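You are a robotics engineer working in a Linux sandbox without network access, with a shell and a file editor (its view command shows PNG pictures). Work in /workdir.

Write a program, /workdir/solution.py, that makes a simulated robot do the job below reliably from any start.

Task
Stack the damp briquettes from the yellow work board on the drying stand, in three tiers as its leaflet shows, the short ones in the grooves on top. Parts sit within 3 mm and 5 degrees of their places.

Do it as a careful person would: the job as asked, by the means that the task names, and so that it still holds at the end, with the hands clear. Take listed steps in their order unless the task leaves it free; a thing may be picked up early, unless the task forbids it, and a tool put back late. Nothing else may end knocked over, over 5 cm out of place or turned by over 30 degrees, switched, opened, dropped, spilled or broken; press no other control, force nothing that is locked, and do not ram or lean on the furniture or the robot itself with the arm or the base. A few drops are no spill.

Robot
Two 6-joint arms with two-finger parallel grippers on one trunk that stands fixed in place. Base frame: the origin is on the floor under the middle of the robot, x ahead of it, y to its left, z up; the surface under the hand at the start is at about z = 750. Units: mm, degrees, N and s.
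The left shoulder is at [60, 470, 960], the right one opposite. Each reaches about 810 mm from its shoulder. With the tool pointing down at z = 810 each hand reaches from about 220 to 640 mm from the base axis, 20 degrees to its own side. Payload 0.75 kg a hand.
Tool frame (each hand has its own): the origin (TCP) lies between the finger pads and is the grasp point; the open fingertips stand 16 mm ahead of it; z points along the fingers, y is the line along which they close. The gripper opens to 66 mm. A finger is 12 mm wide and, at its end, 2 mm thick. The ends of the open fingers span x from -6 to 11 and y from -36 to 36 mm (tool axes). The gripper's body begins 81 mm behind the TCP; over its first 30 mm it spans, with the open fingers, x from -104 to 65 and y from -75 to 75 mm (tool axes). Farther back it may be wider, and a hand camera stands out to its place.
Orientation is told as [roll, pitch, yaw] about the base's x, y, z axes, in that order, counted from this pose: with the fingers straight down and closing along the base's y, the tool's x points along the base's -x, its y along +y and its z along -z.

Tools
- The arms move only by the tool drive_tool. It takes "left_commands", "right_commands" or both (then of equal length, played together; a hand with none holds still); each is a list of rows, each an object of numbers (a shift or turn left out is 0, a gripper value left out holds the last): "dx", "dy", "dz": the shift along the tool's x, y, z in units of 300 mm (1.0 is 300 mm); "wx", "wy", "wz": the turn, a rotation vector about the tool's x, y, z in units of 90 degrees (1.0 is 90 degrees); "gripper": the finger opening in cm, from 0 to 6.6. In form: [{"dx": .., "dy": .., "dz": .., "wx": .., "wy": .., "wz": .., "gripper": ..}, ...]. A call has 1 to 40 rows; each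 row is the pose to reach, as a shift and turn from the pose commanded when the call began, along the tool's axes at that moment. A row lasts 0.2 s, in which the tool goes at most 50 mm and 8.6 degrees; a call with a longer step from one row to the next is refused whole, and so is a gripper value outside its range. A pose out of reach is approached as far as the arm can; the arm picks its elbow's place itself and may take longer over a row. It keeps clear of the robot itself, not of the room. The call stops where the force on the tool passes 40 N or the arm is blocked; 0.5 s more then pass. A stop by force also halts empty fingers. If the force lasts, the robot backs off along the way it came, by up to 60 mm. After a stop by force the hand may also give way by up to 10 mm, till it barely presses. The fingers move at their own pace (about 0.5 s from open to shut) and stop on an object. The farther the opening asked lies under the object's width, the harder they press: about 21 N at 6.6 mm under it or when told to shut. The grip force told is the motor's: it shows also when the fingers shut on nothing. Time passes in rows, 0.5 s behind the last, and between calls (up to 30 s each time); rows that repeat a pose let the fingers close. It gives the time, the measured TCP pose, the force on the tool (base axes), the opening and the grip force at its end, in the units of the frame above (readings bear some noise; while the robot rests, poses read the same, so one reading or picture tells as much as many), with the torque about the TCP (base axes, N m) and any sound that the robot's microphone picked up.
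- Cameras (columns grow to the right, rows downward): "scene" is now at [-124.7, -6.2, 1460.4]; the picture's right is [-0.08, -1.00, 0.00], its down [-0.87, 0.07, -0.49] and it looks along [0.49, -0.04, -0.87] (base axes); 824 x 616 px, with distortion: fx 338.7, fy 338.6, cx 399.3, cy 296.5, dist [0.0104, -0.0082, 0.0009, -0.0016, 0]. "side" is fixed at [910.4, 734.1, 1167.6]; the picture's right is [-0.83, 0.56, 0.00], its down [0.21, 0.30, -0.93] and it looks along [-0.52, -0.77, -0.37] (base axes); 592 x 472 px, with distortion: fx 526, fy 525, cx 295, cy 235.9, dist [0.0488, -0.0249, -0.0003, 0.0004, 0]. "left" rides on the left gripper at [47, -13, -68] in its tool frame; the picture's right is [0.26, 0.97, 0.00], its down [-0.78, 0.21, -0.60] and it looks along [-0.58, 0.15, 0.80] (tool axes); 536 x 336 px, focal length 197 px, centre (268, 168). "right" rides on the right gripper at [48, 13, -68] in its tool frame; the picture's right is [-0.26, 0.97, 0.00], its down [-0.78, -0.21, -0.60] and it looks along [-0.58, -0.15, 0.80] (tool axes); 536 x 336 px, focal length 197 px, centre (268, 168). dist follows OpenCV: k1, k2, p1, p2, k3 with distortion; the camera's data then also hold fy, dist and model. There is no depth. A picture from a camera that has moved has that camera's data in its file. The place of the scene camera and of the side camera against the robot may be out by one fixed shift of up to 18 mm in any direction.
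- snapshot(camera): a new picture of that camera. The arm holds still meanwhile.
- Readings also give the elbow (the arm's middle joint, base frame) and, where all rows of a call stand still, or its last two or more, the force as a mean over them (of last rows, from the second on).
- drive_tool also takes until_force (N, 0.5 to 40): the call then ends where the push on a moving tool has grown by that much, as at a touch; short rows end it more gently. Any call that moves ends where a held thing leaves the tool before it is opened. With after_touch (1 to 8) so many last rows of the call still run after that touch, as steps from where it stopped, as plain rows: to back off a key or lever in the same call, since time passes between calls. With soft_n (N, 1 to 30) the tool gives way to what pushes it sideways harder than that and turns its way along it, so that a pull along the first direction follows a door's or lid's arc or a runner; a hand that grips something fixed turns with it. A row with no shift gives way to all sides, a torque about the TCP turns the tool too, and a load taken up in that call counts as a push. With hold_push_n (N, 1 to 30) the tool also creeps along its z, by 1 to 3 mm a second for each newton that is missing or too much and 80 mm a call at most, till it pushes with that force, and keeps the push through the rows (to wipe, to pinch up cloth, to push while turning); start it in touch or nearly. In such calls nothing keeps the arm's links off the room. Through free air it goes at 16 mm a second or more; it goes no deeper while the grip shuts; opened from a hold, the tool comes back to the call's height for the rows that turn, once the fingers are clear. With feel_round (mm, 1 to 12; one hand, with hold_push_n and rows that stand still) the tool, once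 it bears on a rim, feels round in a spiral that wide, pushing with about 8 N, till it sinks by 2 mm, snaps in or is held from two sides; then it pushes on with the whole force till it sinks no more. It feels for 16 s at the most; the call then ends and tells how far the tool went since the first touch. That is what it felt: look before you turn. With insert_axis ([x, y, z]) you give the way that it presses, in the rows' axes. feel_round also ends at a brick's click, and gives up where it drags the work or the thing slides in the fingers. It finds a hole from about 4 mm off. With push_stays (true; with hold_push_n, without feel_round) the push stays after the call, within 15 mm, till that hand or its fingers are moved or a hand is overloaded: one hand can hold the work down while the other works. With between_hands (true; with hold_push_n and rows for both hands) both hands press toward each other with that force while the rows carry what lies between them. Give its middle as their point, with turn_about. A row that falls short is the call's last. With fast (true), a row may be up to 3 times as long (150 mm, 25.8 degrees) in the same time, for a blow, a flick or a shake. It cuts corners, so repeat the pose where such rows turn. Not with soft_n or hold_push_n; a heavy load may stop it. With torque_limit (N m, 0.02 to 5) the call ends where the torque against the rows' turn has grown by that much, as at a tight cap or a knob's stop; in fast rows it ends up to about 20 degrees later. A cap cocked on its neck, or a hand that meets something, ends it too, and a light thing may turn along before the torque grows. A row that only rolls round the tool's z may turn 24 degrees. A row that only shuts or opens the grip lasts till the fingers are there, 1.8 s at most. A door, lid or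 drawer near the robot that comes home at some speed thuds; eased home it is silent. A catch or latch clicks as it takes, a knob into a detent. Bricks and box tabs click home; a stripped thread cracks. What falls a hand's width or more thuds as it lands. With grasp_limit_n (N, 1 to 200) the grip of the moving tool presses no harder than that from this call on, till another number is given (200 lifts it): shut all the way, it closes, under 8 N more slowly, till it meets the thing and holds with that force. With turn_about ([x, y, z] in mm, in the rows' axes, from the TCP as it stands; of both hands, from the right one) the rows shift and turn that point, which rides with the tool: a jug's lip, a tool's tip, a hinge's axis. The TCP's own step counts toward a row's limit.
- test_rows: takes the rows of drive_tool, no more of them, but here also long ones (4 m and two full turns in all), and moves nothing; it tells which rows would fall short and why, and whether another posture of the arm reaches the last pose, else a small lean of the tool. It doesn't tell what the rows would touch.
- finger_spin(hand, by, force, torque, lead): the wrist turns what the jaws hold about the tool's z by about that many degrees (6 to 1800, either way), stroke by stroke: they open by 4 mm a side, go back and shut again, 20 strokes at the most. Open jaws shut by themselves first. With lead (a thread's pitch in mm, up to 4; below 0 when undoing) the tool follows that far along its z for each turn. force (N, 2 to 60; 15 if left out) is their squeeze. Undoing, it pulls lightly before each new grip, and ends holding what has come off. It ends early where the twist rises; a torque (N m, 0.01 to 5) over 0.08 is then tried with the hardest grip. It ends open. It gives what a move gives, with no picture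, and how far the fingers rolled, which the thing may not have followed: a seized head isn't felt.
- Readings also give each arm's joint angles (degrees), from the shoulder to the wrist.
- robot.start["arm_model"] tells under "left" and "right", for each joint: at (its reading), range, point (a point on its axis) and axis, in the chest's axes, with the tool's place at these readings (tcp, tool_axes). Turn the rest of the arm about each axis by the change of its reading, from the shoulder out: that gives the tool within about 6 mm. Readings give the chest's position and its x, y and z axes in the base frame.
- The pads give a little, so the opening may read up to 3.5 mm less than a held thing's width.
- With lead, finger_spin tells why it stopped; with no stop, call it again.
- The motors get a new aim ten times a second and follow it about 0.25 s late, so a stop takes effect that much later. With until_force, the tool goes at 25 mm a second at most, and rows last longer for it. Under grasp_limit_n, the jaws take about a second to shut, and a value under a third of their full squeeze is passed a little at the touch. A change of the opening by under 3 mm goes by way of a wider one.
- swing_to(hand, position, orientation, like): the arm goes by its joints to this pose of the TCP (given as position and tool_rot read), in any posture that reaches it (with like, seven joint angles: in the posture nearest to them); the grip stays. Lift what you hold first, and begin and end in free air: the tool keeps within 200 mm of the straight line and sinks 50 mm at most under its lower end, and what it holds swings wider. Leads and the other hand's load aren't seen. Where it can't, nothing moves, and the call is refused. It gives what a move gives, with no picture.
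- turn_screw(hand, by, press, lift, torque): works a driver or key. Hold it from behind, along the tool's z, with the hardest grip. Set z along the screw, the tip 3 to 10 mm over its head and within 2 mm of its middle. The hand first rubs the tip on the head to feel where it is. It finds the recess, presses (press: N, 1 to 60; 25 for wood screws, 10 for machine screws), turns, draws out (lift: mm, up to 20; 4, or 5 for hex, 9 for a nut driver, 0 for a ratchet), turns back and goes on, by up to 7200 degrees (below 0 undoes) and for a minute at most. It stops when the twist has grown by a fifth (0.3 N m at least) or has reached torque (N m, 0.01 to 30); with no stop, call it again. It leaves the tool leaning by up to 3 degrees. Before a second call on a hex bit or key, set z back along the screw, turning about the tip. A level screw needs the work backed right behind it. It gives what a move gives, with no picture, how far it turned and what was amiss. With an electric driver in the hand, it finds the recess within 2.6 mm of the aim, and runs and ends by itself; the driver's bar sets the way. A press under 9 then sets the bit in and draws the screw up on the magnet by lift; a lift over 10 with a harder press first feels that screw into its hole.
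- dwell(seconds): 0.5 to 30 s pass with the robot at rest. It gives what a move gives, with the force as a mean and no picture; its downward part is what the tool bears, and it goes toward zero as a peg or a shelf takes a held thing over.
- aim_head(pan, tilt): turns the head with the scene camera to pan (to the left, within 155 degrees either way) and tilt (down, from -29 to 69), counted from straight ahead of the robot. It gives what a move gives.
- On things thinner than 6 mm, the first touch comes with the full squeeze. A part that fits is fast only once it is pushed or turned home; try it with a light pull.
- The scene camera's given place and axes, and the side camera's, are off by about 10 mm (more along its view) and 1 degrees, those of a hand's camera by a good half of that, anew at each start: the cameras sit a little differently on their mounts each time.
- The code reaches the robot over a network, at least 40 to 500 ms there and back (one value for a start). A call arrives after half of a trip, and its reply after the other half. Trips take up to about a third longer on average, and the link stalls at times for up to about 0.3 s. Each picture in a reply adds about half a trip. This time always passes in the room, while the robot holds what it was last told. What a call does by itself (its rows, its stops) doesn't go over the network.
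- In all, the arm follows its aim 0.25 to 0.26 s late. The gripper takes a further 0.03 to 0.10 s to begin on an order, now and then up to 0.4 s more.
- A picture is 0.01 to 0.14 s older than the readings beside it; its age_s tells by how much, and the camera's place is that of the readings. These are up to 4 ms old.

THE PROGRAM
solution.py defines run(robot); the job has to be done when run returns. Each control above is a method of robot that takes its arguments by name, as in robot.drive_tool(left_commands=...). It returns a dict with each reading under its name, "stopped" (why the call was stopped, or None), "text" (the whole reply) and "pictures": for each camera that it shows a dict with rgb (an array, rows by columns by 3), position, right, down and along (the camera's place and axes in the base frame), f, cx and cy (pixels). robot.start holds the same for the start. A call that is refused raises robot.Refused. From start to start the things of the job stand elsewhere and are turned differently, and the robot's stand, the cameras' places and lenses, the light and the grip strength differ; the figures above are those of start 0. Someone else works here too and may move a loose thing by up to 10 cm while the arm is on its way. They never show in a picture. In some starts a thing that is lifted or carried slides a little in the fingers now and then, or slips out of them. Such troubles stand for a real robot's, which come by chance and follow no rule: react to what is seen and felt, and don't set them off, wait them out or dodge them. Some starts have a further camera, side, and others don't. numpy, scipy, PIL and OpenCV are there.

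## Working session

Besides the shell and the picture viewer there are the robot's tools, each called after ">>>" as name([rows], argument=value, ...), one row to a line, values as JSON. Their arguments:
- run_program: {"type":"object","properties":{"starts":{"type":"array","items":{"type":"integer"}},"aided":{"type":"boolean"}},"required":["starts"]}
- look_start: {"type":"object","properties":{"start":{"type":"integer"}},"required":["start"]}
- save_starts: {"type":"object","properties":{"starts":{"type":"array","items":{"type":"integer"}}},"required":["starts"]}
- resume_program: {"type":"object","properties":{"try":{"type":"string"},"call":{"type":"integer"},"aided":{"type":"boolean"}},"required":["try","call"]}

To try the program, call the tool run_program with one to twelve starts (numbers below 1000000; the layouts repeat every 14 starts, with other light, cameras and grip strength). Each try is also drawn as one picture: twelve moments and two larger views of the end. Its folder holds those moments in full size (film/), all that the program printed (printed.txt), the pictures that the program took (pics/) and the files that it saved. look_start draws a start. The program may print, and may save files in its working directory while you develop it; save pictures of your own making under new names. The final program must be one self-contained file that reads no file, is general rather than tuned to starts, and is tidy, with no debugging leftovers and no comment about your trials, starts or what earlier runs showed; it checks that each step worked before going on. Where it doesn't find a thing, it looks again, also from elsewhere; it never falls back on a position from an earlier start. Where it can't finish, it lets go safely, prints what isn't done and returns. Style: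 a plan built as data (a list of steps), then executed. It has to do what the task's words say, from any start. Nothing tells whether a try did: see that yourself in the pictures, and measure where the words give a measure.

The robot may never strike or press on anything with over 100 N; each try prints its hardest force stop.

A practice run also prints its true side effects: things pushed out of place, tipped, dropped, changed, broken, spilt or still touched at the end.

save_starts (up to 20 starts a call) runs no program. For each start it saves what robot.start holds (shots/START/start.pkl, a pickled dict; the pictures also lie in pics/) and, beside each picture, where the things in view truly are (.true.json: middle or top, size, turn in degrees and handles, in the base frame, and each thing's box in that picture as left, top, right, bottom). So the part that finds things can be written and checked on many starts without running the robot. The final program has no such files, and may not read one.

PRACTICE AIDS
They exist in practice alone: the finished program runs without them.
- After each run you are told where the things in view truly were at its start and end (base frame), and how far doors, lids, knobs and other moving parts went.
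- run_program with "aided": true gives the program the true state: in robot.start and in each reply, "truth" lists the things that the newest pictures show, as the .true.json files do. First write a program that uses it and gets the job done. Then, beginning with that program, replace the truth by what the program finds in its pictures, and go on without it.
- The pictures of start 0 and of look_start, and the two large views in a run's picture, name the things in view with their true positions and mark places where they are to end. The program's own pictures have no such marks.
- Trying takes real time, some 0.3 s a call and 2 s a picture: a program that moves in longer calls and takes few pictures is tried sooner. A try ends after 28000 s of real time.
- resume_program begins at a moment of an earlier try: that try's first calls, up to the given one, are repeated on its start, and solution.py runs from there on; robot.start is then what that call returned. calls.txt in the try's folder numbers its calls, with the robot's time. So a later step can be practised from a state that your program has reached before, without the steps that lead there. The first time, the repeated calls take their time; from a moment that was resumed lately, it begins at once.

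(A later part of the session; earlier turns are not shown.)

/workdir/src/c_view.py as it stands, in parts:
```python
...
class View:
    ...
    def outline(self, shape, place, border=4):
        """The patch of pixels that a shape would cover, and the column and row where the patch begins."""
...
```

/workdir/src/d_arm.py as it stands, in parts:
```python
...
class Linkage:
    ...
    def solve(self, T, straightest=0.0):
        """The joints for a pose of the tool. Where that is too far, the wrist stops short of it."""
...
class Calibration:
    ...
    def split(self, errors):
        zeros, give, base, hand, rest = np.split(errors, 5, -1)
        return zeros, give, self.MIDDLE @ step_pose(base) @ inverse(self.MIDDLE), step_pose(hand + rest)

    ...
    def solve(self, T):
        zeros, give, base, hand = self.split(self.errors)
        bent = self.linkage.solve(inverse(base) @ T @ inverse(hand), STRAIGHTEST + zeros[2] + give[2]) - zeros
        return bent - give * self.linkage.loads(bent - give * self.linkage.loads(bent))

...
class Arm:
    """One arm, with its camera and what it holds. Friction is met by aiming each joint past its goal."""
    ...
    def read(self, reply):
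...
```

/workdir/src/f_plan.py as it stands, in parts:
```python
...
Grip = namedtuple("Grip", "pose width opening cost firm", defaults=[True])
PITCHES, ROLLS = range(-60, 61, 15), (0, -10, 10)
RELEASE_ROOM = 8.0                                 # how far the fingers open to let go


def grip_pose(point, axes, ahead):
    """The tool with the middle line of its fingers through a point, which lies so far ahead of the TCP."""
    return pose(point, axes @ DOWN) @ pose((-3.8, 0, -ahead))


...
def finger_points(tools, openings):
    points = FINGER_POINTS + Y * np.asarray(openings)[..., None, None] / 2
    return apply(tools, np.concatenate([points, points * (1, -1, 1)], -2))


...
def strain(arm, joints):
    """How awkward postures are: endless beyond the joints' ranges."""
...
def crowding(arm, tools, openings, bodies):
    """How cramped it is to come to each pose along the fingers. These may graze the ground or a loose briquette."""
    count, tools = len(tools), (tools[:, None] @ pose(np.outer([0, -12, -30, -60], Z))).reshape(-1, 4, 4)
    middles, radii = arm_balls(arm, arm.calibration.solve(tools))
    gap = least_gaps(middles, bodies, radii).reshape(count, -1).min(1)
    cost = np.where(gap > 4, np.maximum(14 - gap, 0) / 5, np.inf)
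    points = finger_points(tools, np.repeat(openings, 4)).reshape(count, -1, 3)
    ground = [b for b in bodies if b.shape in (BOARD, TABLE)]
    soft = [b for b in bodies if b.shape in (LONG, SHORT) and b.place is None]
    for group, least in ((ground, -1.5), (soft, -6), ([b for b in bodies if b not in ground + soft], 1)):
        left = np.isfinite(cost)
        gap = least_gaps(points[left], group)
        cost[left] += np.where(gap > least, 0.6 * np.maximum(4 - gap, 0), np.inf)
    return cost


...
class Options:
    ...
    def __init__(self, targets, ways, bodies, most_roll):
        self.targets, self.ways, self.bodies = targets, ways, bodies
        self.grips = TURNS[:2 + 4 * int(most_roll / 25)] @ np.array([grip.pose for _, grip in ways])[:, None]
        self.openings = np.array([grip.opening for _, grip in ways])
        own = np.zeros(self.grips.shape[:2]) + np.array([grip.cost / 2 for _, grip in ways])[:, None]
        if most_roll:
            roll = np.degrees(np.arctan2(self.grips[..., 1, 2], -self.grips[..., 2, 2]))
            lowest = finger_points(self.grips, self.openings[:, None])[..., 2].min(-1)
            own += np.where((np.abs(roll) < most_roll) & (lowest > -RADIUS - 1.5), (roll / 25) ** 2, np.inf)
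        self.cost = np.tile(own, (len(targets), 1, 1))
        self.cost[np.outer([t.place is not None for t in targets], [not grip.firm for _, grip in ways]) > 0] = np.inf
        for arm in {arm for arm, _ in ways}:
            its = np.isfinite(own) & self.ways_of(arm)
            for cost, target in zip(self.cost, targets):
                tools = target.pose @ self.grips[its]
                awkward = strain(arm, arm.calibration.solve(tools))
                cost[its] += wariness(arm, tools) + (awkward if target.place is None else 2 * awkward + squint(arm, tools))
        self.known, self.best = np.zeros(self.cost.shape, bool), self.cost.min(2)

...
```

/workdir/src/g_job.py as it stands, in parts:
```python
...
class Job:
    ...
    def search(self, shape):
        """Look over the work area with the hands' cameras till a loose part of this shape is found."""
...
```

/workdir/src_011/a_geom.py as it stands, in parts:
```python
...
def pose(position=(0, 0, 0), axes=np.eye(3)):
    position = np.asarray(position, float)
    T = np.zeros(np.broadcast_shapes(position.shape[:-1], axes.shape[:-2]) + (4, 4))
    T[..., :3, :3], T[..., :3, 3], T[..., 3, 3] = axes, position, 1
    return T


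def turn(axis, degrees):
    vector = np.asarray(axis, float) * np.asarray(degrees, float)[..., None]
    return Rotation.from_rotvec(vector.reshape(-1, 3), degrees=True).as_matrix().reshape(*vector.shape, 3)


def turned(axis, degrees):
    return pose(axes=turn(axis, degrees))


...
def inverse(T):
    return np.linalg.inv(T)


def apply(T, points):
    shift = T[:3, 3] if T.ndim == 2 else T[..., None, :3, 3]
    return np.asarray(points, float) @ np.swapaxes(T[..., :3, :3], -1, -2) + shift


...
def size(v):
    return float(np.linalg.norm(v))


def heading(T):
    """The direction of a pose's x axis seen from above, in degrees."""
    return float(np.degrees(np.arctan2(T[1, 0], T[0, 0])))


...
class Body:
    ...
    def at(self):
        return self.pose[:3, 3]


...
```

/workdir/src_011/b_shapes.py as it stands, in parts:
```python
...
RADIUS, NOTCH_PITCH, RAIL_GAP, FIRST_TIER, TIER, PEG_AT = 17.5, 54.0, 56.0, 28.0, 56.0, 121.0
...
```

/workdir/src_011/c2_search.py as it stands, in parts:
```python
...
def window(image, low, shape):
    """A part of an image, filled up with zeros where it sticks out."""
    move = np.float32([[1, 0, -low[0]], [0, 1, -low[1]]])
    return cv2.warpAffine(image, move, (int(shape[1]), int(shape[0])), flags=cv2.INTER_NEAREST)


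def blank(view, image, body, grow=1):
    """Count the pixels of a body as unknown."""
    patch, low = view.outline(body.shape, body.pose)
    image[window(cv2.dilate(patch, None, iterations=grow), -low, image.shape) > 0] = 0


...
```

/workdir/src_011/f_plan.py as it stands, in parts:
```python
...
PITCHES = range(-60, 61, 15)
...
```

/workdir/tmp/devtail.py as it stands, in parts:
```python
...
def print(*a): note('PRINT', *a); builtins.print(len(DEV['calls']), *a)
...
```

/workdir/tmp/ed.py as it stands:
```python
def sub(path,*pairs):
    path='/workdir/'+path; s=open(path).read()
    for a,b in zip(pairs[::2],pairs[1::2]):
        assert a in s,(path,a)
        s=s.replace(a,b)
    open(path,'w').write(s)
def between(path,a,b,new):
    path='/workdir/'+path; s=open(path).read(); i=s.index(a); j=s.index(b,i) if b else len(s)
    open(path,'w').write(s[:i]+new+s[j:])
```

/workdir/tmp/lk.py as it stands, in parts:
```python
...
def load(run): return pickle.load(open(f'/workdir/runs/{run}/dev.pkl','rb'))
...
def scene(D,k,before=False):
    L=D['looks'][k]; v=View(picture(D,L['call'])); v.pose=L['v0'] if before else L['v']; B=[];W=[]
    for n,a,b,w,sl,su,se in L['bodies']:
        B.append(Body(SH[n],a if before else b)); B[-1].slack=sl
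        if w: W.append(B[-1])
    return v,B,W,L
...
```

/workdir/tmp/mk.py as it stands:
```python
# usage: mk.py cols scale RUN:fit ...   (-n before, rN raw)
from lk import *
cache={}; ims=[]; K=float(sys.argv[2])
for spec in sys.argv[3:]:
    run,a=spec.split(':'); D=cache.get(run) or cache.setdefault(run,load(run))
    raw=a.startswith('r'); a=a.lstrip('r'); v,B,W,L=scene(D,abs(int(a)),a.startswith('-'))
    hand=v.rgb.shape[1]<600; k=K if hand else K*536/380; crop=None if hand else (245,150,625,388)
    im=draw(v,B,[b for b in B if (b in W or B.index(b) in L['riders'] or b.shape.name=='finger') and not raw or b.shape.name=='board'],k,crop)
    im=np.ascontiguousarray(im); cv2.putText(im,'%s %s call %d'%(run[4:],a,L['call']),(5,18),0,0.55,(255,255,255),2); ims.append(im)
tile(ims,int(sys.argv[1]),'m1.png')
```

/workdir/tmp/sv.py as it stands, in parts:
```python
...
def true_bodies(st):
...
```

```bash
cd /workdir/tmp && cat > p5.py <<'E'
import sys
from sv import *
class R: pass
for st,xy in ((4,(739,-181)),(1,(712,-149)),(3,(665,-75)),(11,(679,-72)),(12,(692,-159))):
    r=R(); r.start=pickle.load(open(f'../shots/{st}/start.pkl','rb')); arm=Arm(r,'right')
    TB=true_bodies(st); p=min(TB[3:],key=lambda b:size(b.at[:2]-xy)); print(st,p.at,round(heading(p.pose)))
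    for roll in range(30,56,2):
        best=[]
        for sg in (-1,1):
          for flip in (0,180):
            for shift in (-30,-15,0,15,30):
              for pitch in PITCHES:
                for ahead,op,ex in ((5,48,0),(9,45,1),(13,42,4)):
                    G=turned(Z,flip)@grip_pose(X*shift,turn(X,sg*roll)@turn(Y,pitch),ahead); q=arm.calibration.solve(p.pose@G); s=float(strain(arm,q))
                    if np.isfinite(s): best.append((s+(pitch/50)**2+(shift/17)**2+ex,round(float(finger_points(G,op)[:,2].min()+RADIUS),1),shift,pitch,ahead,round(q[2])))
        ok=[b for b in best if b[1]>-1.5]
        print('  ',roll,np.round(min(ok),1) if ok else None, '| any', np.round(min(best),1) if best else None)
    if st==1: break
E
OMP_NUM_THREADS=1 python3 p5.py
```

```text
4 [ 739.  -181.   767.5] -60
   30 None | any None
   32 None | any None
   34 None | any None
   36 None | any None
   38 None | any None
   40 None | any None
   42 None | any None
   44 None | any None
   46 [11.  -0.7 15.   0.  13.  30. ] | any [11.  -0.7 15.   0.  13.  30. ]
   48 [10.2 -1.2  0.   0.  13.  31. ] | any [ 8.6 -4.9 15.   0.   9.  31. ]
   50 None | any [ 8.  -5.3  0.   0.   9.  31. ]
   52 None | any [ 7.9 -5.6  0.   0.   9.  34. ]
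   54 None | any [ 8.3 -6.6  0.  15.   9.  36. ]
1 [ 712.  -149.   767.5] 172
   30 [  7.5   1.9 -15.  -30.   13.   35. ] | any [  5.1  -5.6 -15.  -30.    5.   31. ]
   32 [  7.4   1.3 -15.  -30.   13.   37. ] | any [  4.7  -6.1 -15.  -30.    5.   33. ]
   34 [  7.4   0.8 -15.  -30.   13.   38. ] | any [  4.4  -6.6 -15.  -30.    5.   35. ]
   36 [  7.4   0.2 -15.  -30.   13.   40. ] | any [  4.3  -7.1 -15.  -30.    5.   36. ]
   38 [  7.5  -0.3 -15.  -30.   13.   41. ] | any [  4.3  -7.6 -15.  -30.    5.   38. ]
   40 [  7.7  -0.8 -15.  -30.   13.   42. ] | any [  4.4  -8.  -15.  -30.    5.   39. ]
   42 [  7.8  -1.2 -15.  -30.   13.   43. ] | any [  4.5  -8.4 -15.  -30.    5.   40. ]
   44 [ 12.4  -1.1 -30.  -15.   13.   30. ] | any [  4.6  -8.8 -15.  -30.    5.   41. ]
   46 None | any [  4.7  -9.1 -15.  -30.    5.   42. ]
   48 None | any [  4.8  -9.4 -15.  -30.    5.   43. ]
   50 None | any [  4.9  -9.7 -15.  -30.    5.   43. ]
   52 None | any [  5.1  -9.9 -15.  -30.    5.   44. ]
   54 None | any [  5.2 -10.1 -15.  -30.    5.   45. ]
```

```bash
cd /workdir/tmp && python3 - <<'E'
exec(open('ed.py').read())
sub('src/f_plan.py','(0, -10, 10)','(0, -12, 12)','lowest > -RADIUS - 1.5','lowest > -RADIUS - GRAZE','(ground, -1.5)','(ground, -GRAZE)',
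'''RELEASE_ROOM = 8.0                                 # how far the fingers open to let go
''','''RELEASE_ROOM = 8.0                                 # how far the fingers open to let go
GRAZE = 2.2                                        # a fingertip may be aimed so far into the ground; the arm gives
''')
E
export OMP_NUM_THREADS=1; (python3 p1.py 4 1 12 > o1.txt & python3 p1.py 11 3 10 > o2.txt; wait); cat o1.txt o2.txt; grep -n "TAKE.* 7[0-9][0-9] -\|PRINT" ../runs/011_start32/log.txt; for s in 28 29 36 41; do echo == $s; grep -n "short\|inhand\|fit#" ../runs/011_start$s/log.txt | awk '/TAKE.*short/{f=1} f' | grep -v "step 0.0 0.0" | cut -c1-150 | head -24; done
```

```text
4: l l r l | l l | l l r l | [[617  59] lPIN39/e47>lPIN39/e84>l0/e76>l0/e50] [[664  59] lPIN39/e26>lPIN39/e42>l15/e92>l15/e51] | r r r [[ 739 -181] r50/e32>r19/e89>l45/e37>l45/e64>l0/e38>l0/e63] | r r [[ 617 -245] r32/e64>r32/e84>l45/e37>l45/e64>l0/e37>l0/e53] | 18s max 7.4
1: l l l l | l l | l l r l | l l | r r r [[ 712 -149] r48/e38>r46/e44>l32/e48>l32/e69] | r [[ 332 -295] r0/e115>r0/e92>l30/e34>l0/e64] [[ 566 -196] r0/e35>r0/e92>l30/e34>l0/e76] | 23s max 7.8
12: l l l r | l l | l l r l | BLOCKED l [[599  19] lPIN39/e43>lPIN39/e48>l15/e64>l15/e45] | r r r [[ 692 -159] r41/e40>r30/e44>l30/e30>l30/e50] | r r r | 11s max 5.4
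11: l l l l | l l | l l l r | l l | r l [[386 -61] r15/e75>r15/e86>l0/e46>l0/e92] BLOCKED [[679 -72] r52/e36>r45/e50>l0/e46>l0/e82] | l [[ 253 -222] r12/e112>r12/e86>l30/e52>l0/e85] [[ 517 -148] r12/e27>r12/e86>l30/e52>l0/e94] | 13s max 3.8
3: l l l l | l l | l l l r | l l | r l [[386 -61] r15/e75>r15/e86>l0/e46>l0/e92] [[665 -75] r41/e29>r30/e40>l0/e46>l0/e82] | r [[ 410 -148] r0/e76>r0/e91>l30/e52>l0/e85] [[ 517 -148] r12/e27>r12/e86>l30/e52>l0/e94] | 13s max 3.1
10: l l l l | l l | r r l l | l l | r r [[ 292 -112] r15/e100>r15/e42>l30/e53>l30/e75] r | r r none | 14s max 4.7
258:198 374 PRINT second tier: the long briquette does not sit in its place
597:459 889 PRINT third tier: the right hand's picture does not show what was expected
643:494 973 PRINT third tier: the right hand's picture does not show what was expected
659:505 1003 PRINT third tier: the right hand's picture does not show what was expected
689:526 1064 PRINT third tier: the left hand's picture does not show what was expected
690:526 1064 PRINT Stopped: the third tier makes no headway. Not done: third tier, middle groove, outer grooves.
== 28
673:509 1030 TAKE right short 327 -203 776 hd -1  z 0.00 0.00 -1.00 grip 0.0 3.8 6.0 q 50 36 104 -2 41 -37
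675:512 1038   fit#378 step -0.2 -0.2 0.0 -0.1 0.0 0.0 | st99/85 bo100/144 sh98/66 sh100/44 sh100/67 0.2s
677:514 1041   fit#383 step 0.3 -0.0 0.0 -0.0 -0.0 -0.0 | st100/91 bo100/103 sh94/70 sh94/16 sh87/46 0.1s
682:519 1049   fit#384 step 0.0 -0.1 -0.1 -0.0 -0.0 -0.0 | st100/89 bo100/77 sh89/39 0.1s
683:519 1049    inhand 95/55 at 306.9 -20.0 42.7 | 3.2 -0.1 5.7 axis -0.003 -1.000 -0.003 up 0.00 0.00 -1.00 w 54.2
684:519 1049 PUT right short 343 100 939 hd 0 place z 0.00 0.54 -0.84 grip -0.0 3.2 5.7 q 61 51 48 18 53 145
686:522 1058   fit#386 step 0.0 0.3 -0.4 0.1 -0.1 0.0 | st88/8 bo100/29 RA95/44 RA92/42 LO95/22 LO100/34 LO98/52 LO100/20 0.4s
687:522 1058    inhand 67/17 at -6.6 -0.0 212.0 | 11.5 -0.0 3.1 axis -0.002 -1.000 -0.003 up 0.00 0.00 -1.00 w 54.2
692:527 1065   fit#397 step 0.1 0.2 0.0 -0.0 -0.0 -0.0 | bo100/25 RA94/13 RA86/18 LO85/13 LO82/40 LO97/29 LO2/17 0.4s
693:527 1065    inhand 92/20 at 2.4 -1.6 180.3 | 4.3 -0.1 5.7 axis -0.004 -1.000 -0.003 up 0.00 0.00 -1.00 w 54.2
697:531 1070   fit#408 step 0.0 -0.3 0.0 -0.0 -0.1 -0.0 | bo100/26 RA98/16 RA84/12 LO86/14 LO92/38 LO98/34 LO36/17 0.4s
698:531 1070    inhand 90/19 at 1.2 -0.8 180.3 | 4.1 -0.1 6.0 axis -0.004 -1.000 -0.003 up 0.00 0.00 -1.00 w 54.2
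702:535 1074   fit#410 step 0.1 -0.3 0.0 0.0 -0.0 -0.0 | bo100/26 RA96/11 RA97/12 LO85/16 LO79/40 LO92/34 LO50/18 0.3s
703:535 1074    inhand 91/19 at 0.3 1.7 180.0 | 4.1 -0.1 6.1 axis -0.003 -1.000 -0.002 up 0.00 0.00 -1.00 w 54.2
707:539 1078   fit#412 step 0.2 0.0 -0.1 0.0 -0.0 -0.0 | bo100/25 RA93/15 RA97/11 LO87/15 LO84/40 LO92/50 LO91/19 0.3s
708:539 1078    inhand 85/19 at 1.2 2.6 181.5 | 4.1 -0.1 6.0 axis -0.003 -1.000 -0.002 up 0.00 0.00 -1.00 w 54.2
710:541 1080   fit#414 step 0.0 -0.1 -0.1 0.0 -0.0 -0.0 | bo100/25 RA98/18 RA97/13 LO88/16 LO88/39 LO98/40 LO85/18 0.3s
711:541 1080    inhand 81/19 at -0.3 -0.1 183.0 | 4.1 -0.2 5.6 axis -0.002 -1.000 -0.001 up 0.00 0.00 -1.00 w 54.2
714:544 1085   fit#416 step 0.1 0.1 -0.1 0.0 -0.0 0.0 | st100/14 bo100/39 RA95/54 RA88/41 LO91/11 LO95/40 LO92/58 LO88/24 sh94/27 0.5s
721:547 1094 TAKE right short 434 -204 777 hd -0  z 0.00 0.00 -1.00 grip 0.0 3.8 6.0 q 40 46 84 -3 51 -48
723:550 1102   fit#419 step 0.1 -0.0 0.1 -0.1 -0.0 -0.0 | st97/32 bo100/128 sh94/54 sh98/64 0.2s
725:552 1105   fit#424 step -0.0 -0.0 0.1 -0.0 -0.0 0.0 | st97/31 bo100/87 sh88/42 sh94/69 0.2s
730:557 1112   fit#425 step -0.0 0.0 -0.0 -0.0 0.0 0.0 | st92/17 bo100/78 sh93/44 0.2s
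731:557 1112    inhand 84/56 at 302.4 89.9 44.4 | 4.1 -0.2 5.7 axis -0.000 -1.000 -0.000 up 0.00 0.00 -1.00 w 54.2
== 29
698:537 1031 TAKE right short 342 -205 776 hd -0  z 0.00 -0.00 -1.00 grip 0.0 3.8 6.0 q 43 39 96 2 45 -47
700:540 1039   fit#360 step 0.3 -0.2 -0.2 -0.0 0.0 0.1 | st99/80 bo100/136 sh98/64 sh100/49 0.2s
702:542 1041   fit#365 step 0.1 -0.0 0.2 -0.0 -0.0 -0.0 | st98/88 bo100/109 sh92/71 sh100/27 0.2s
707:547 1049   fit#366 step 0.2 -0.1 0.1 -0.0 -0.0 0.0 | st98/91 bo100/91 sh100/18 0.1s
708:547 1049    inhand 89/54 at 302.7 -17.9 41.7 | 2.0 -0.2 5.0 axis -0.005 -1.000 -0.003 up 0.00 0.00 -1.00 w 54.3
709:547 1049 PUT right short 360 98 939 hd -0 place z 0.01 0.54 -0.84 grip -0.1 2.0 5.0 q 56 57 35 22 60 140
711:550 1059   fit#368 step 0.2 0.2 -0.0 0.0 -0.0 0.0 | bo100/31 RA79/56 RA98/59 LO67/52 LO86/41 LO76/29 LO77/78 0.6s
712:550 1059    inhand 44/23 at -2.0 -3.0 207.0 | 2.0 -0.2 5.0 axis -0.005 -1.000 -0.003 up 0.00 0.00 -1.00 w 54.3
717:555 1066   fit#379 step 0.1 -0.1 0.2 0.0 0.0 -0.0 | bo100/24 RA88/29 RA94/28 LO53/32 LO62/57 LO72/28 LO68/47 0.3s
718:555 1066    inhand 86/22 at 1.2 -0.7 180.9 | 2.3 -0.2 3.5 axis -0.004 -1.000 -0.003 up 0.00 0.00 -1.00 w 54.3
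720:557 1067   fit#381 step -0.0 -0.1 -0.1 -0.0 0.0 -0.0 | bo100/27 RA91/27 RA99/27 LO56/34 LO64/55 LO73/25 LO68/46 0.3s
721:557 1067    inhand 87/22 at 0.6 0.0 181.5 | 2.6 -0.2 3.1 axis -0.003 -1.000 -0.001 up 0.00 0.00 -1.00 w 54.3
724:560 1072   fit#383 step 0.2 -0.0 -0.2 0.0 0.0 0.0 | bo98/43 RA86/62 RA92/62 LO94/32 LO70/56 LO76/51 LO77/76 sh88/31 0.5s
731:563 1080 TAKE right short 321 -304 767 hd 72  z 0.00 0.00 -1.00 grip 0.0 3.8 6.0 q 33 31 116 2 34 -130
733:566 1088   fit#386 step 0.1 0.4 -0.1 -0.1 0.0 0.0 | st100/41 bo54/41 sh98/64 0.1s
742:575 1101   fit#392 step -0.0 -0.0 -0.0 0.0 -0.0 0.0 | bo75/20 0.0s
743:575 1101    inhand 67/55 at 405.9 -41.1 32.2 | 3.8 -0.2 5.3 axis -0.000 -1.000 -0.000 up 0.00 0.00 -1.00 w 54.3
744:575 1101 PUT right short 360 44 939 hd -0 place z 0.00 0.54 -0.84 grip -0.2 3.8 5.3 q 52 46 56 26 53 131
746:579 1112   fit#403 step 0.1 0.1 -0.2 0.0 0.1 0.0 | bo100/87 RA99/45 RA99/49 LO76/34 LO73/26 LO77/43 SH67/26 0.6s
747:579 1112    inhand 57/20 at 52.3 0.3 213.8 | 8.4 -0.3 2.6 axis -0.003 -1.000 -0.001 up 0.00 0.00 -1.00 w 54.3
752:584 1119   fit#414 step -0.2 -0.0 0.2 -0.0 -0.0 0.0 | bo100/32 RA96/45 RA98/43 LO11/9 LO58/38 LO70/33 SH74/14 0.4s
753:584 1119    inhand 77/23 at 55.6 -0.2 180.6 | 5.1 -0.3 2.5 axis -0.004 -1.000 -0.001 up -0.00 0.00 -1.00 w 54.3
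757:588 1123   fit#416 step -0.3 -0.1 -0.1 0.0 0.0 -0.0 | bo100/27 RA90/44 RA98/43 LO8/12 LO54/39 LO71/34 SH77/11 0.3s
758:588 1123    inhand 72/23 at 54.9 -2.8 180.6 | 4.7 -0.3 2.8 axis -0.004 -1.000 -0.001 up -0.00 0.00 -1.00 w 54.3
== 36
598:460 848 TAKE right short 315 -238 776 hd 0  z 0.00 0.00 -1.00 grip 0.0 3.8 6.0 q 45 31 114 -3 34 -42
600:462 854   fit#320 step 0.5 0.1 0.3 -0.0 0.0 0.0 | st100/84 bo100/145 sh100/59 sh98/53 sh100/53 0.2s
602:464 857   fit#325 step 0.0 0.1 0.2 -0.0 -0.0 -0.0 | st100/84 bo99/117 sh97/70 sh100/37 sh95/43 0.2s
607:469 864   fit#326 step -0.1 -0.1 -0.0 0.0 -0.0 -0.0 | st100/85 bo99/97 sh100/28 sh95/39 0.1s
608:469 864    inhand 95/56 at 301.5 -13.7 45.7 | 3.7 -0.1 5.4 axis -0.004 -1.000 -0.002 up 0.00 0.00 -1.00 w 54.3
609:469 864 PUT right short 327 66 939 hd 1 place z -0.00 0.41 -0.91 grip -0.1 3.7 5.4 q 61 45 56 11 57 149
611:472 873   fit#328 step -0.4 0.2 -0.2 0.1 -0.0 0.0 | bo100/61 RA81/33 RA89/49 LO100/19 LO99/54 LO95/38 LO100/21 0.5s
612:472 873    inhand 67/16 at 10.4 0.1 202.0 | -6.8 -0.1 6.9 axis -0.003 -1.000 -0.001 up 0.00 0.00 -1.00 w 54.3
617:477 879   fit#339 step -0.1 -0.1 -0.1 -0.0 0.0 -0.0 | bo100/56 RA89/23 RA83/36 LO100/18 LO100/52 LO87/38 LO100/21 0.3s
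618:477 879    inhand 49/20 at 7.7 0.7 194.9 | -8.8 -0.2 -7.2 axis -0.003 -1.000 -0.000 up -0.00 0.00 -1.00 w 54.3
622:481 883   fit#350 step -0.5 -0.4 -0.3 0.0 -0.0 0.0 | bo100/34 RA97/29 RA87/29 LO91/21 LO98/49 LO89/35 LO94/33 0.4s
623:481 883    inhand 58/15 at 2.9 1.1 199.5 | -7.1 -0.2 -16.0 axis -0.001 -1.000 0.002 up -0.00 -0.00 -1.00 w 54.3
632:488 896 PRINT middle groove: no hand can bring the short briquette there
637:489 896 PRINT middle groove: no hand can bring the short briquette there
642:490 896 PRINT middle groove: no hand can bring the short briquette there
647:491 896 PRINT middle groove: no hand can bring the short briquette there
652:492 896 PRINT middle groove: no hand can bring the short briquette there
657:493 896 PRINT middle groove: no hand can bring the short briquette there
== 41
636:489 901 TAKE right short 428 -229 777 hd 1  z 0.00 -0.21 -0.98 grip 0.0 3.8 6.0 q 37 46 86 -11 57 -46
638:492 910   fit#322 step -0.1 -0.0 0.5 0.0 0.0 -0.0 | st97/35 bo100/119 sh96/57 sh100/58 0.2s
640:494 912   fit#327 step -0.1 0.0 0.0 -0.0 0.0 -0.0 | st97/35 bo100/89 sh96/56 sh100/68 0.1s
645:499 919   fit#328 step 0.1 0.0 -0.1 -0.0 0.0 -0.0 | st91/21 bo100/104 sh96/46 0.1s
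646:499 919    inhand 96/56 at 301.4 87.0 42.9 | 4.5 -0.1 5.8 axis 0.001 -1.000 -0.000 up 0.00 0.00 -1.00 w 54.3
647:499 919 PUT right short 334 76 939 hd 0 place z -0.00 0.41 -0.91 grip -0.1 4.5 5.8 q 59 45 55 13 61 145
649:502 927   fit#330 step 0.4 -0.6 0.0 0.1 0.1 0.0 | bo100/68 RA93/54 RA99/32 LO100/38 LO100/16 LO95/20 LO99/39 0.6s
650:502 927    inhand 52/20 at 3.2 -2.0 213.1 | 4.9 -0.0 -0.8 axis 0.002 -1.000 -0.001 up 0.00 0.00 -1.00 w 54.3
655:507 934   fit#341 step -0.2 -0.1 -0.0 0.0 0.0 -0.0 | bo100/63 RA88/29 RA100/35 LO96/42 LO100/17 LO87/15 LO100/43 0.4s
656:507 934    inhand 42/21 at 0.2 1.5 183.9 | 4.9 -0.0 -0.8 axis 0.002 -1.000 -0.001 up 0.00 0.00 -1.00 w 54.3
660:511 938   fit#352 step -0.2 -0.0 0.1 0.0 0.0 0.0 | bo100/57 RA77/30 RA94/32 LO96/40 LO100/18 LO94/15 LO100/43 0.4s
661:511 938    inhand 48/21 at -0.7 1.6 182.0 | 5.2 -0.0 0.1 axis 0.001 -1.000 -0.001 up 0.00 0.00 -1.00 w 54.3
665:515 942   fit#363 step -0.1 -0.6 -0.1 -0.0 0.0 -0.0 | bo100/58 RA87/31 RA92/36 LO95/44 LO100/17 LO94/15 LO100/40 0.3s
666:515 942    inhand 63/21 at -1.2 -1.7 181.0 | 4.9 -0.0 0.9 axis 0.001 -1.000 -0.001 up 0.00 0.00 -1.00 w 54.3
670:519 946   fit#374 step 0.3 0.4 -0.0 -0.0 -0.0 0.0 | bo100/65 RA89/27 RA97/27 LO95/44 LO100/17 LO89/18 LO100/39 0.4s
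671:519 946    inhand 57/21 at -0.4 -1.0 180.4 | 4.7 -0.0 1.3 axis 0.001 -1.000 -0.001 up 0.00 0.00 -1.00 w 54.3
673:521 949   fit#385 step 0.0 -0.0 0.0 0.0 0.0 0.0 | bo100/66 RA86/27 RA96/29 LO96/44 LO100/18 LO88/16 LO100/40 0.4s
674:521 949    inhand 60/20 at 0.1 0.4 181.0 | 4.5 -0.0 1.5 axis 0.002 -1.000 -0.001 up 0.00 0.00 -1.00 w 54.3
677:524 953   fit#396 step -0.1 -0.1 -0.1 0.1 -0.0 -0.0 | st100/26 bo100/74 RA91/42 RA93/51 LO99/38 LO100/8 LO99/28 LO88/11 LO98/52 sh79/29 0.6s
678:524 953 PRINT middle groove: the short briquette does not sit in its place
684:527 961 TAKE left short 340 76 938 hd 180  z -0.03 -0.00 -1.00 grip 0.0 3.8 6.0 q -56 40 60 -4 80 38
686:530 970   fit#399 step 0.4 0.0 -0.5 0.1 -0.0 -0.0 | bo99/108 RA98/26 RA89/34 LO83/58 LO95/41 LO92/48 sh73/35 0.4s
688:532 973   fit#404 step 0.1 0.1 -0.2 0.1 -0.0 -0.0 | bo100/92 RA95/20 RA100/18 LO75/52 LO100/36 LO85/53 sh73/40 0.4s
694:538 981   fit#405 step 0.0 -0.2 -0.1 0.0 -0.0 -0.0 | bo100/59 RA91/14 RA89/22 LO82/70 LO71/24 0.5s
```

```bash
cd /workdir/tmp && OMP_NUM_THREADS=1 python3 mk.py 3 1.0 011_start28:r386 011_start28:r408 011_start29:r368 011_start29:r381 011_start36:r328 011_start36:r339 011_start41:r330 011_start41:r374 011_start41:r399 && cat lk.py | head -40
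```

```text
# usage: lk.py RUN cols fit# fit# ...   (negative: before the fit)
import sys
from sv import *
SH={s.name:s for s in (LONG,SHORT,RAIL,STAND,BOARD,TABLE,LEAFLET,BIN,PLATFORM)}; SH['finger1']=FINGERS[1]; SH['finger-1']=FINGERS[-1]
def load(run): return pickle.load(open(f'/workdir/runs/{run}/dev.pkl','rb'))
def picture(D,call):
    while D['calls'][call-1][0]!='snapshot': call-=1
    p=dict(list(D['calls'][call-1][2]['pictures'].values())[0]); p['rgb']=cv2.imdecode(np.frombuffer(p['rgb'],np.uint8),cv2.IMREAD_COLOR); return p
def scene(D,k,before=False):
    L=D['looks'][k]; v=View(picture(D,L['call'])); v.pose=L['v0'] if before else L['v']; B=[];W=[]
    for n,a,b,w,sl,su,se in L['bodies']:
        B.append(Body(SH[n],a if before else b)); B[-1].slack=sl
        if w: W.append(B[-1])
    return v,B,W,L
if __name__=='__main__':
    D=load(sys.argv[1]); ims=[]
    for a in sys.argv[3:]:
        raw=a.startswith('r'); a=a.lstrip('r')
        v,B,W,L=scene(D,abs(int(a)),a.startswith('-'))
        k=2 if v.rgb.shape[1]<600 else 2.5
        crop=None if v.rgb.shape[1]<600 else (230,140,680,400)
        if raw:
            im=cv2.resize(np.clip(v.rgb,0,255).astype(np.uint8),None,fx=k,fy=k,interpolation=cv2.INTER_CUBIC)
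            if crop: im=im[int(crop[1]*k):int(crop[3]*k),int(crop[0]*k):int(crop[2]*k)]
        else: im=draw(v,B,[b for b in B if b in W or b.shape.name=='finger'],k,crop)
        im=np.ascontiguousarray(im); cv2.putText(im,'%s call %d'%(a,L['call']),(5,22),0,0.7,(255,255,0),2); ims.append(im)
    tile(ims,int(sys.argv[2]),'m1.png')
```

View /workdir/tmp/m1.png

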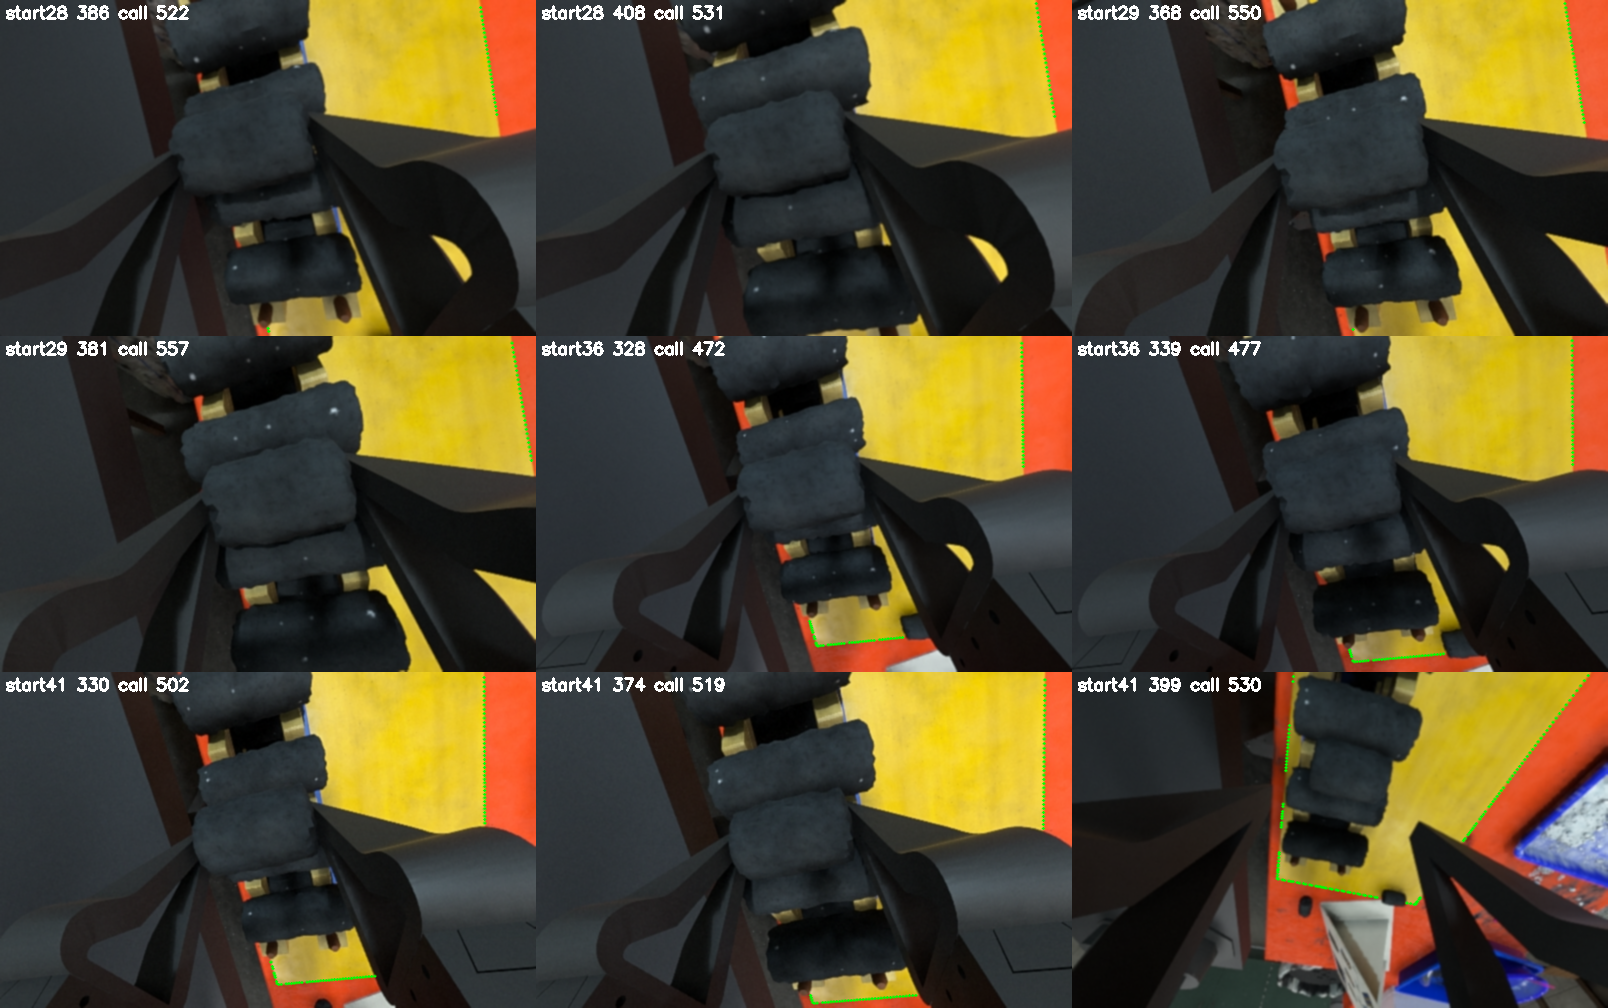

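```bash
cd /workdir/tmp && cat > tx.py <<'E'
from lk import *
import glob,re
def grain(v):
    g=np.log(v.rgb.sum(-1)+30); return cv2.GaussianBlur(g,(0,0),1.0)-cv2.GaussianBlur(g,(0,0),3.0)
for d in sorted(glob.glob('../runs/%s_*'%sys.argv[1])):
    run=d.split('/')[-1]
    try: D=load(run)
    except Exception: continue
    ref=None; out=[]; lastfit=None
    for line in D['log']:
        w=line.split()
        if 'TAKE' in line:
            if out and kind==sys.argv[2]: print(run[4:],kind,' '.join(out))
            ref=None; out=[]; kind=w[4]
        m=re.search(r'fit#(\d+)',line)
        if m: lastfit=int(m.group(1))
        if 'inhand' in line and kind==sys.argv[2]:
            call=int(w[0]); ks=[k for k,L in enumerate(D['looks']) if L['call']==call and L['doubt'] is None]
            v,B,W,L=scene(D,ks[0]); g=grain(v)
            if ref is None:
                patch,low=v.outline(W[0].shape,W[0].pose); mask=cv2.erode(window(patch,-low,g.shape),np.ones((15,15),np.uint8))
                for f in [b for b in B if b.shape.name=='finger']: blank(v,mask,f,6)
                x,y,ww,hh=cv2.boundingRect(mask); ref=g[y:y+hh,x:x+ww].clip(-.04,.04); mk=mask[y:y+hh,x:x+ww].astype(np.float32); out.append('n%d'%mk.sum())
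            else:
                A=window(g.clip(-.04,.04),np.array([x-25,y-25]),(hh+50,ww+50)); r=np.nan_to_num(cv2.matchTemplate(A,ref*mk,cv2.TM_CCORR_NORMED,mask=mk))
                _,mx,_,(c,rw)=cv2.minMaxLoc(r); out.append('%.2f'%r[25,25]+('' if (c,rw)==(25,25) else '[%.2f@%d,%d]'%(mx,c-25,rw-25)))
    if out and kind==sys.argv[2]: print(run[4:],kind,' '.join(out))
E
export OMP_NUM_THREADS=1; python3 tx.py 011 short; python3 tx.py 011 long | cut -c1-150 | awk 'NR%3==0 || /@/' | head -60
```

```text
start28 short n7666 -0.00[0.58@1,-6] 0.01[0.58@1,-6] 0.01[0.58@1,-7] -0.01[0.58@1,-6] -0.00[0.58@1,-6] 0.01[0.58@1,-7]
start28 short n7805 0.43[0.69@2,1] 0.45[0.70@2,1] 0.59[0.73@2,0]
start28 short n7850 0.73 0.70
start28 short n5152 0.42 0.36[0.38@0,-1]
start29 short n7917 0.64 0.64 0.64
start29 short n8006 0.66 0.64 0.62 0.62
start29 short n6632 0.20 0.13[0.18@-1,1]
start29 short n8551 0.19 0.22 0.20
start33 short n8136 0.59 0.56
start33 short n7940 0.53 0.46 0.45[0.45@0,1]
start33 short n6513 0.07[0.27@1,-5] 0.04[0.28@1,-5]
start33 short n4779 0.32 0.27[0.28@0,-1]
start36 short n5335 0.79 0.79 0.25[0.60@0,3]
start37 short n7201 0.30 0.32
start37 short n7243 0.37 0.38[0.42@0,-1] 0.32[0.38@0,-1]
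start37 short n7392 0.50 0.36[0.46@1,1]
start41 short n5090 0.72 -0.07[0.63@2,8] -0.11[0.60@2,10] -0.07[0.58@2,11] -0.09[0.54@2,11] -0.11[0.56@2,11]
start41 short n8418 0.74 0.73 0.73 0.72 0.69 0.68 0.68 0.61 0.60
start41 short n5044 0.70 0.68 0.67 0.68 0.66
start41 short n4973 0.69 0.67 0.67 0.66
start28 long n9780 0.50 0.47
start28 long n9494 0.51 0.48
start28 long n14889 0.09[0.38@1,-5] 0.11[0.36@1,-5]
start28 long n15806 0.47 0.47 0.51 0.49
start28 long n13970 0.67 0.69 0.66
start28 long n9815 0.46 0.14[0.38@3,1]
start29 long n15119 0.39[0.39@0,-1] 0.38
start29 long n15441 0.18 0.20 0.17
start29 long n15362 0.45 0.44
start29 long n15165 0.40 0.43
start29 long n12807 0.26 0.23 0.26
start29 long n3913 0.22[0.25@5,-11] 0.26[0.26@1,0]
start29 long n15058 0.20 0.23 0.28[0.29@0,-1]
start31 long n20125 0.44 0.41
start31 long n20105 0.50 0.50
start31 long n11491 0.44 0.41
start31 long n19517 0.48 0.39[0.41@0,1]
start32 long n10131 0.49 0.47 0.47 0.47 0.49
start32 long n9109 0.45 0.44
start32 long n17409 0.31 0.33
start32 long n10689 0.40[0.41@-1,0] 0.43[0.44@-1,0]
start32 long n10182 0.36[0.48@2,0] 0.38[0.46@1,0] 0.40[0.48@1,0] 0.39[0.46@1,0]
start32 long n16938 0.02[0.16@-4,-21] 0.02[0.18@-4,-19]
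start32 long n17020 0.37 0.08[0.23@1,-4] 0.06[0.20@1,-4]
start32 long n16350 0.41 0.40 0.26[0.32@0,-3] 0.25[0.32@0,-3]
start33 long n8718 0.02[0.23@-1,-5] -0.01[0.18@-1,-5] -0.01[0.23@-1,-5]
start33 long n8693 0.39 0.37
start33 long n14993 0.43 0.42 0.38
start33 long n8636 0.32 0.33 0.34[0.35@0,-1]
start33 long n14626 0.42 0.39
start33 long n14760 0.37 0.18[0.35@0,-3]
start33 long n8402 0.07[0.20@1,-2] 0.01[0.15@1,-2]
start35 long n8203 0.42 0.41
start35 long n8234 0.52 0.54 0.51[0.52@0,-1] 0.50[0.50@0,-1] 0.47[0.50@0,-1]
start35 long n17028 0.29[0.30@-1,-1] 0.31
start35 long n8296 0.36 0.39
start36 long n11600 0.54 0.52
start36 long n12388 0.47 0.46 0.46[0.47@0,-1] 0.44[0.45@0,-1]
start36 long n11708 0.51 0.50
start36 long n9874 0.49 0.49 0.31[0.42@1,2] 0.34[0.43@0,2]
start36 long n11706 0.53 0.55
start36 long n12512 0.34[0.35@-1,-1] 0.37[0.37@-1,-1]
start36 long n9219 0.48 0.50
start36 long n12278 0.76 0.73[0.74@0,1] 0.73[0.74@0,1]
start36 long n11959 0.47 0.51
start37 long n13494 0.28[0.28@0,-1] 0.29
start37 long n9319 0.08[0.23@0,-5] 0.10[0.27@-1,-4]
start37 long n13796 0.35 0.31 0.34
start37 long n9070 0.45 0.35[0.35@0,1]
start37 long n8829 0.39 0.28[0.32@-1,-1]
start37 long n12234 0.27 0.30
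start38 long n14737 0.31 0.32
start38 long n12920 0.17[0.39@-1,-4] 0.23[0.28@-1,-2]
start38 long n20784 0.43 0.43 0.42
start38 long n19919 0.51 0.50
start38 long n12640 0.06[0.20@3,3] 0.02[0.22@4,2]
start38 long n13684 0.25 0.23[0.24@-1,0] 0.25
start38 long n13066 0.28 0.34 0.36 0.30
start41 long n9133 0.52 0.50[0.50@0,1]
start41 long n16860 0.59 0.58
```

```bash
cd /workdir && grep -h "STOP\|PRINT" runs/0{09,10,11}*/log.txt | sed 's/^[0-9]* [0-9]* //' | sed 's/\[.*//; s/[0-9][0-9.]*/N/g; s/^PRINT [a-z ]*: /PRINT /' | cut -c1-130 | sort | uniq -c | sort -rn | head -30; ls runs | tr '\n' ' '
```

```text
     24 PRINT the right hand's picture does not show what was expected
     24 PRINT the long briquette does not sit in its place
     13 PRINT the left hand's picture does not show what was expected
     12 STOP stopped in row N (left hand): the force on the tool passed its limit at N N (the readings are from after the stop); the comma
     12 PRINT no hand can bring the long briquette there
     11 PRINT the left arm was stopped: stopped in row N (left hand): the force on the tool passed its limit at N N (the readings are from
      7 PRINT the right arm has no free way
      6 PRINT no hand can bring the short briquette there
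      5 STOP stopped (left hand): the force on the tool passed its limit at N N (the readings are from after the stop); the commanded pose
      5 PRINT it is not clear how the short briquette sits in the hand
      4 PRINT the rail could not be brought home
      3 PRINT the long briquette is not where it seemed to be
      3 PRINT Stopped: the first tier makes no headway. Not done: first tier, first pair of rails, second tier, second pair of rails, thir
      2 STOP stopped in row N (right hand): the force on the tool passed its limit at N N (the readings are from after the stop); the comm
      2 STOP clock: N
      2 PRINT the long briquette could not be brought home
      2 PRINT stopped in row N (right hand): the force on the tool passed its limit at N N (the readings are from after the stop); the com
      2 PRINT Stopped: the second tier makes no headway. Not done: second tier, second pair of rails, third tier, middle groove, outer gro
      2 PRINT Stopped: the second pair of rails makes no headway. Not done: second pair of rails, third tier, middle groove, outer grooves
      1 STOP stopped in row N (left hand): the arm was blocked (hand on something outside); the commanded pose is now the measured one 
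      1 STOP stopped (left hand): the held thing left the tool; the commanded pose is now the measured one 
      1 PRINT the short briquette does not sit in its place
      1 PRINT the short briquette could not be brought home
      1 PRINT the right arm was stopped: stopped in row N (right hand): the force on the tool passed its limit at N N (the readings are fr
      1 PRINT the left wrist would flip over
      1 PRINT the left arm was stopped: stopped in row N (left hand): the arm was blocked (hand on something outside); the commanded pose 
      1 PRINT the left arm was stopped: its fingers are empty
      1 PRINT stopped in row N (left hand): the force on the tool passed its limit at N N (the readings are from after the stop); the comm
      1 PRINT row N steps farther than a row can; nothing moved
      1 PRINT no hand can bring the rail there
002_start9 003_start0 004_start0 005_start13 005_start2 005_start4 005_start7 005_start8 006_start0 006_start1 006_start10 006_start11 006_start12 006_start3 006_start5 006_start6 006_start9 007_start0 008_start0 008_start13 008_start4 008_start8 009_start14 009_start15 009_start17 009_start18 009_start20 009_start21 009_start24 009_start27 010_start27 011_start28 011_start29 011_start31 011_start32 011_start33 011_start35 011_start36 011_start37 011_start38 011_start41 012_start28 013_start28 
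```

```bash
cd /workdir/tmp && cat q8.py; cat q5.py; cat > q12.py <<'E'
# estimated vs true offsets of placed longs at each hand look
from lk import *
import glob
rows=[]
for d in sorted(glob.glob('../runs/%s_*'%sys.argv[1])):
    run=d.split('/')[-1]
    try: D=load(run)
    except Exception: continue
    S=D['end']['fixed'][0][1]; st=int(run.split('start')[1])%14
    sx,sy={0:(319,109),1:(369,109),2:(319,59),3:(319,159),4:(419,59),7:(319,109),9:(319,9),10:(319,109),11:(319,159),12:(369,59)}.get(st,(319,59))
    for k,L in enumerate(D['looks']):
        if L['doubt'] is None or not L['riders']: continue
        c=L['call']
        while not D['calls'][c-1][2].get('truth'): c-=1
        T=np.array([t.get('middle') or t.get('top') for t in D['calls'][c-1][2]['truth'] if 'briq' in t['name']] or [[0,0,0]],float)
        for n,a,b,w,sl,su,se in L['bodies']:
            if n.startswith('long') and w and sl is not None and sl[0]==2 and se>10:
                loc=apply(inverse(S),b[:3,3]); est=np.array([sx+loc[1],sy-loc[0],759+loc[2]]); j=np.linalg.norm(T-est,axis=1).argmin()
                rows.append((st,k,su,se,est[2],*(est-T[j])))
R=np.array(rows); print(len(R))
for lo,hi in ((10,20),(20,35),(35,60),(60,999)):
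    for a,b in ((.5,.7),(.7,.85),(.85,1.01)):
        m=(R[:,3]>=lo)&(R[:,3]<hi)&(R[:,2]>=a)&(R[:,2]<b)&(R[:,4]>900)
        if m.sum(): print(lo,a,m.sum(),'mean',R[m,5:].mean(0).round(1),'sd',R[m,5:].std(0).round(1),'max',np.abs(R[m,5:]).max(0).round(1))
E
python3 - <<'E'
import pickle
D=pickle.load(open('/workdir/runs/011_start28/dev.pkl','rb'))
print([c[2]['truth'][0] for c in D['calls'] if c[2].get('truth')][5])
E
```

```text
from tr import *
for r in sorted(glob.glob('../runs/%s*'%sys.argv[1])):
    D=pickle.load(open(r+'/dev.pkl','rb')); start=int(r.split('start')[1]); L=open(r+'/log.txt').read().split('\n')
    ev=[(int(l.split()[0]),l) for l in L if (' TAKE ' in l and 'short' in l)]
    if not ev: continue
    print('==',start); last=None
    rel={int(l.split()[0]):[x for x in L[:i] if 'inhand' in x][-1].split()[3:8] for i,l in enumerate(L) if ' grip (' in l and not ' grip (0' in l}
    for c in range(ev[0][0],len(D['calls'])+1):
        if 'truth' not in D['calls'][c-1][2]: continue
        top=sorted([(int(t[1][0]),int(t[1][1]),t[3]) for t in truth(D,c,start) if t[0]=='long' and t[1][2]>150])
        if top!=last or c in rel: print(c,top,rel.get(c,''))
        last=top
from tr import *
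rows=[]
for r in sorted(glob.glob('../runs/%s*'%sys.argv[1])):
    D=pickle.load(open(r+'/dev.pkl','rb')); start=int(r.split('start')[1]); L=open(r+'/log.txt').read().split('\n')
    for i,l in enumerate(L):
        w=l.split()
        if len(w)>3 and w[2]=='PUT': put=w
        if len(w)>3 and w[2]=='grip' and not w[3].startswith('(0') and put[4]=='long' and 'place' in put:
            c=int(w[0]); ih=[x for x in L[:i] if 'inhand' in x][-1].split(); at=np.array(ih[5:8],float)
            if abs(int(ih[0])-c)>1: continue
            nom=np.array([np.round((at[0]-27)/54)*54+27,0,np.round((at[2]-45.5)/56)*56+45.5])
            ts=[min(truth(D,k,start),key=lambda t:np.linalg.norm(t[1]-at)) for k in (c-1,c,c+1,c+2,min(c+6,len(D['calls'])))]
            k=put.index('z')
            print(start,c,put[3][0],'z',*put[k+1:k+3],'g',put[k+5],put[k+7],'est',(at-nom).round(1),'x:',[int(t[1][0]-nom[0]) for t in ts],'y:',[int(t[1][1]) for t in ts[::2]],'z',[float(t[1][2]-nom[2]) for t in ts[:2]],'tilt',[t[3] for t in ts[:4]])
            rows.append([t[1][0]-nom[0] for t in ts])
rows=np.array(rows); 
for k in range(5): print(k,np.bincount(np.abs(rows[:,k]).astype(int)))
{'name': 'long damp briquette', 'centre': [274.0, 329.0, 776.0], 'size': [85.0, 35.0, 35.0], 'yaw': -92.0, 'tilt': 0, 'foot_top_z': [759.0, 794.0]}
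```

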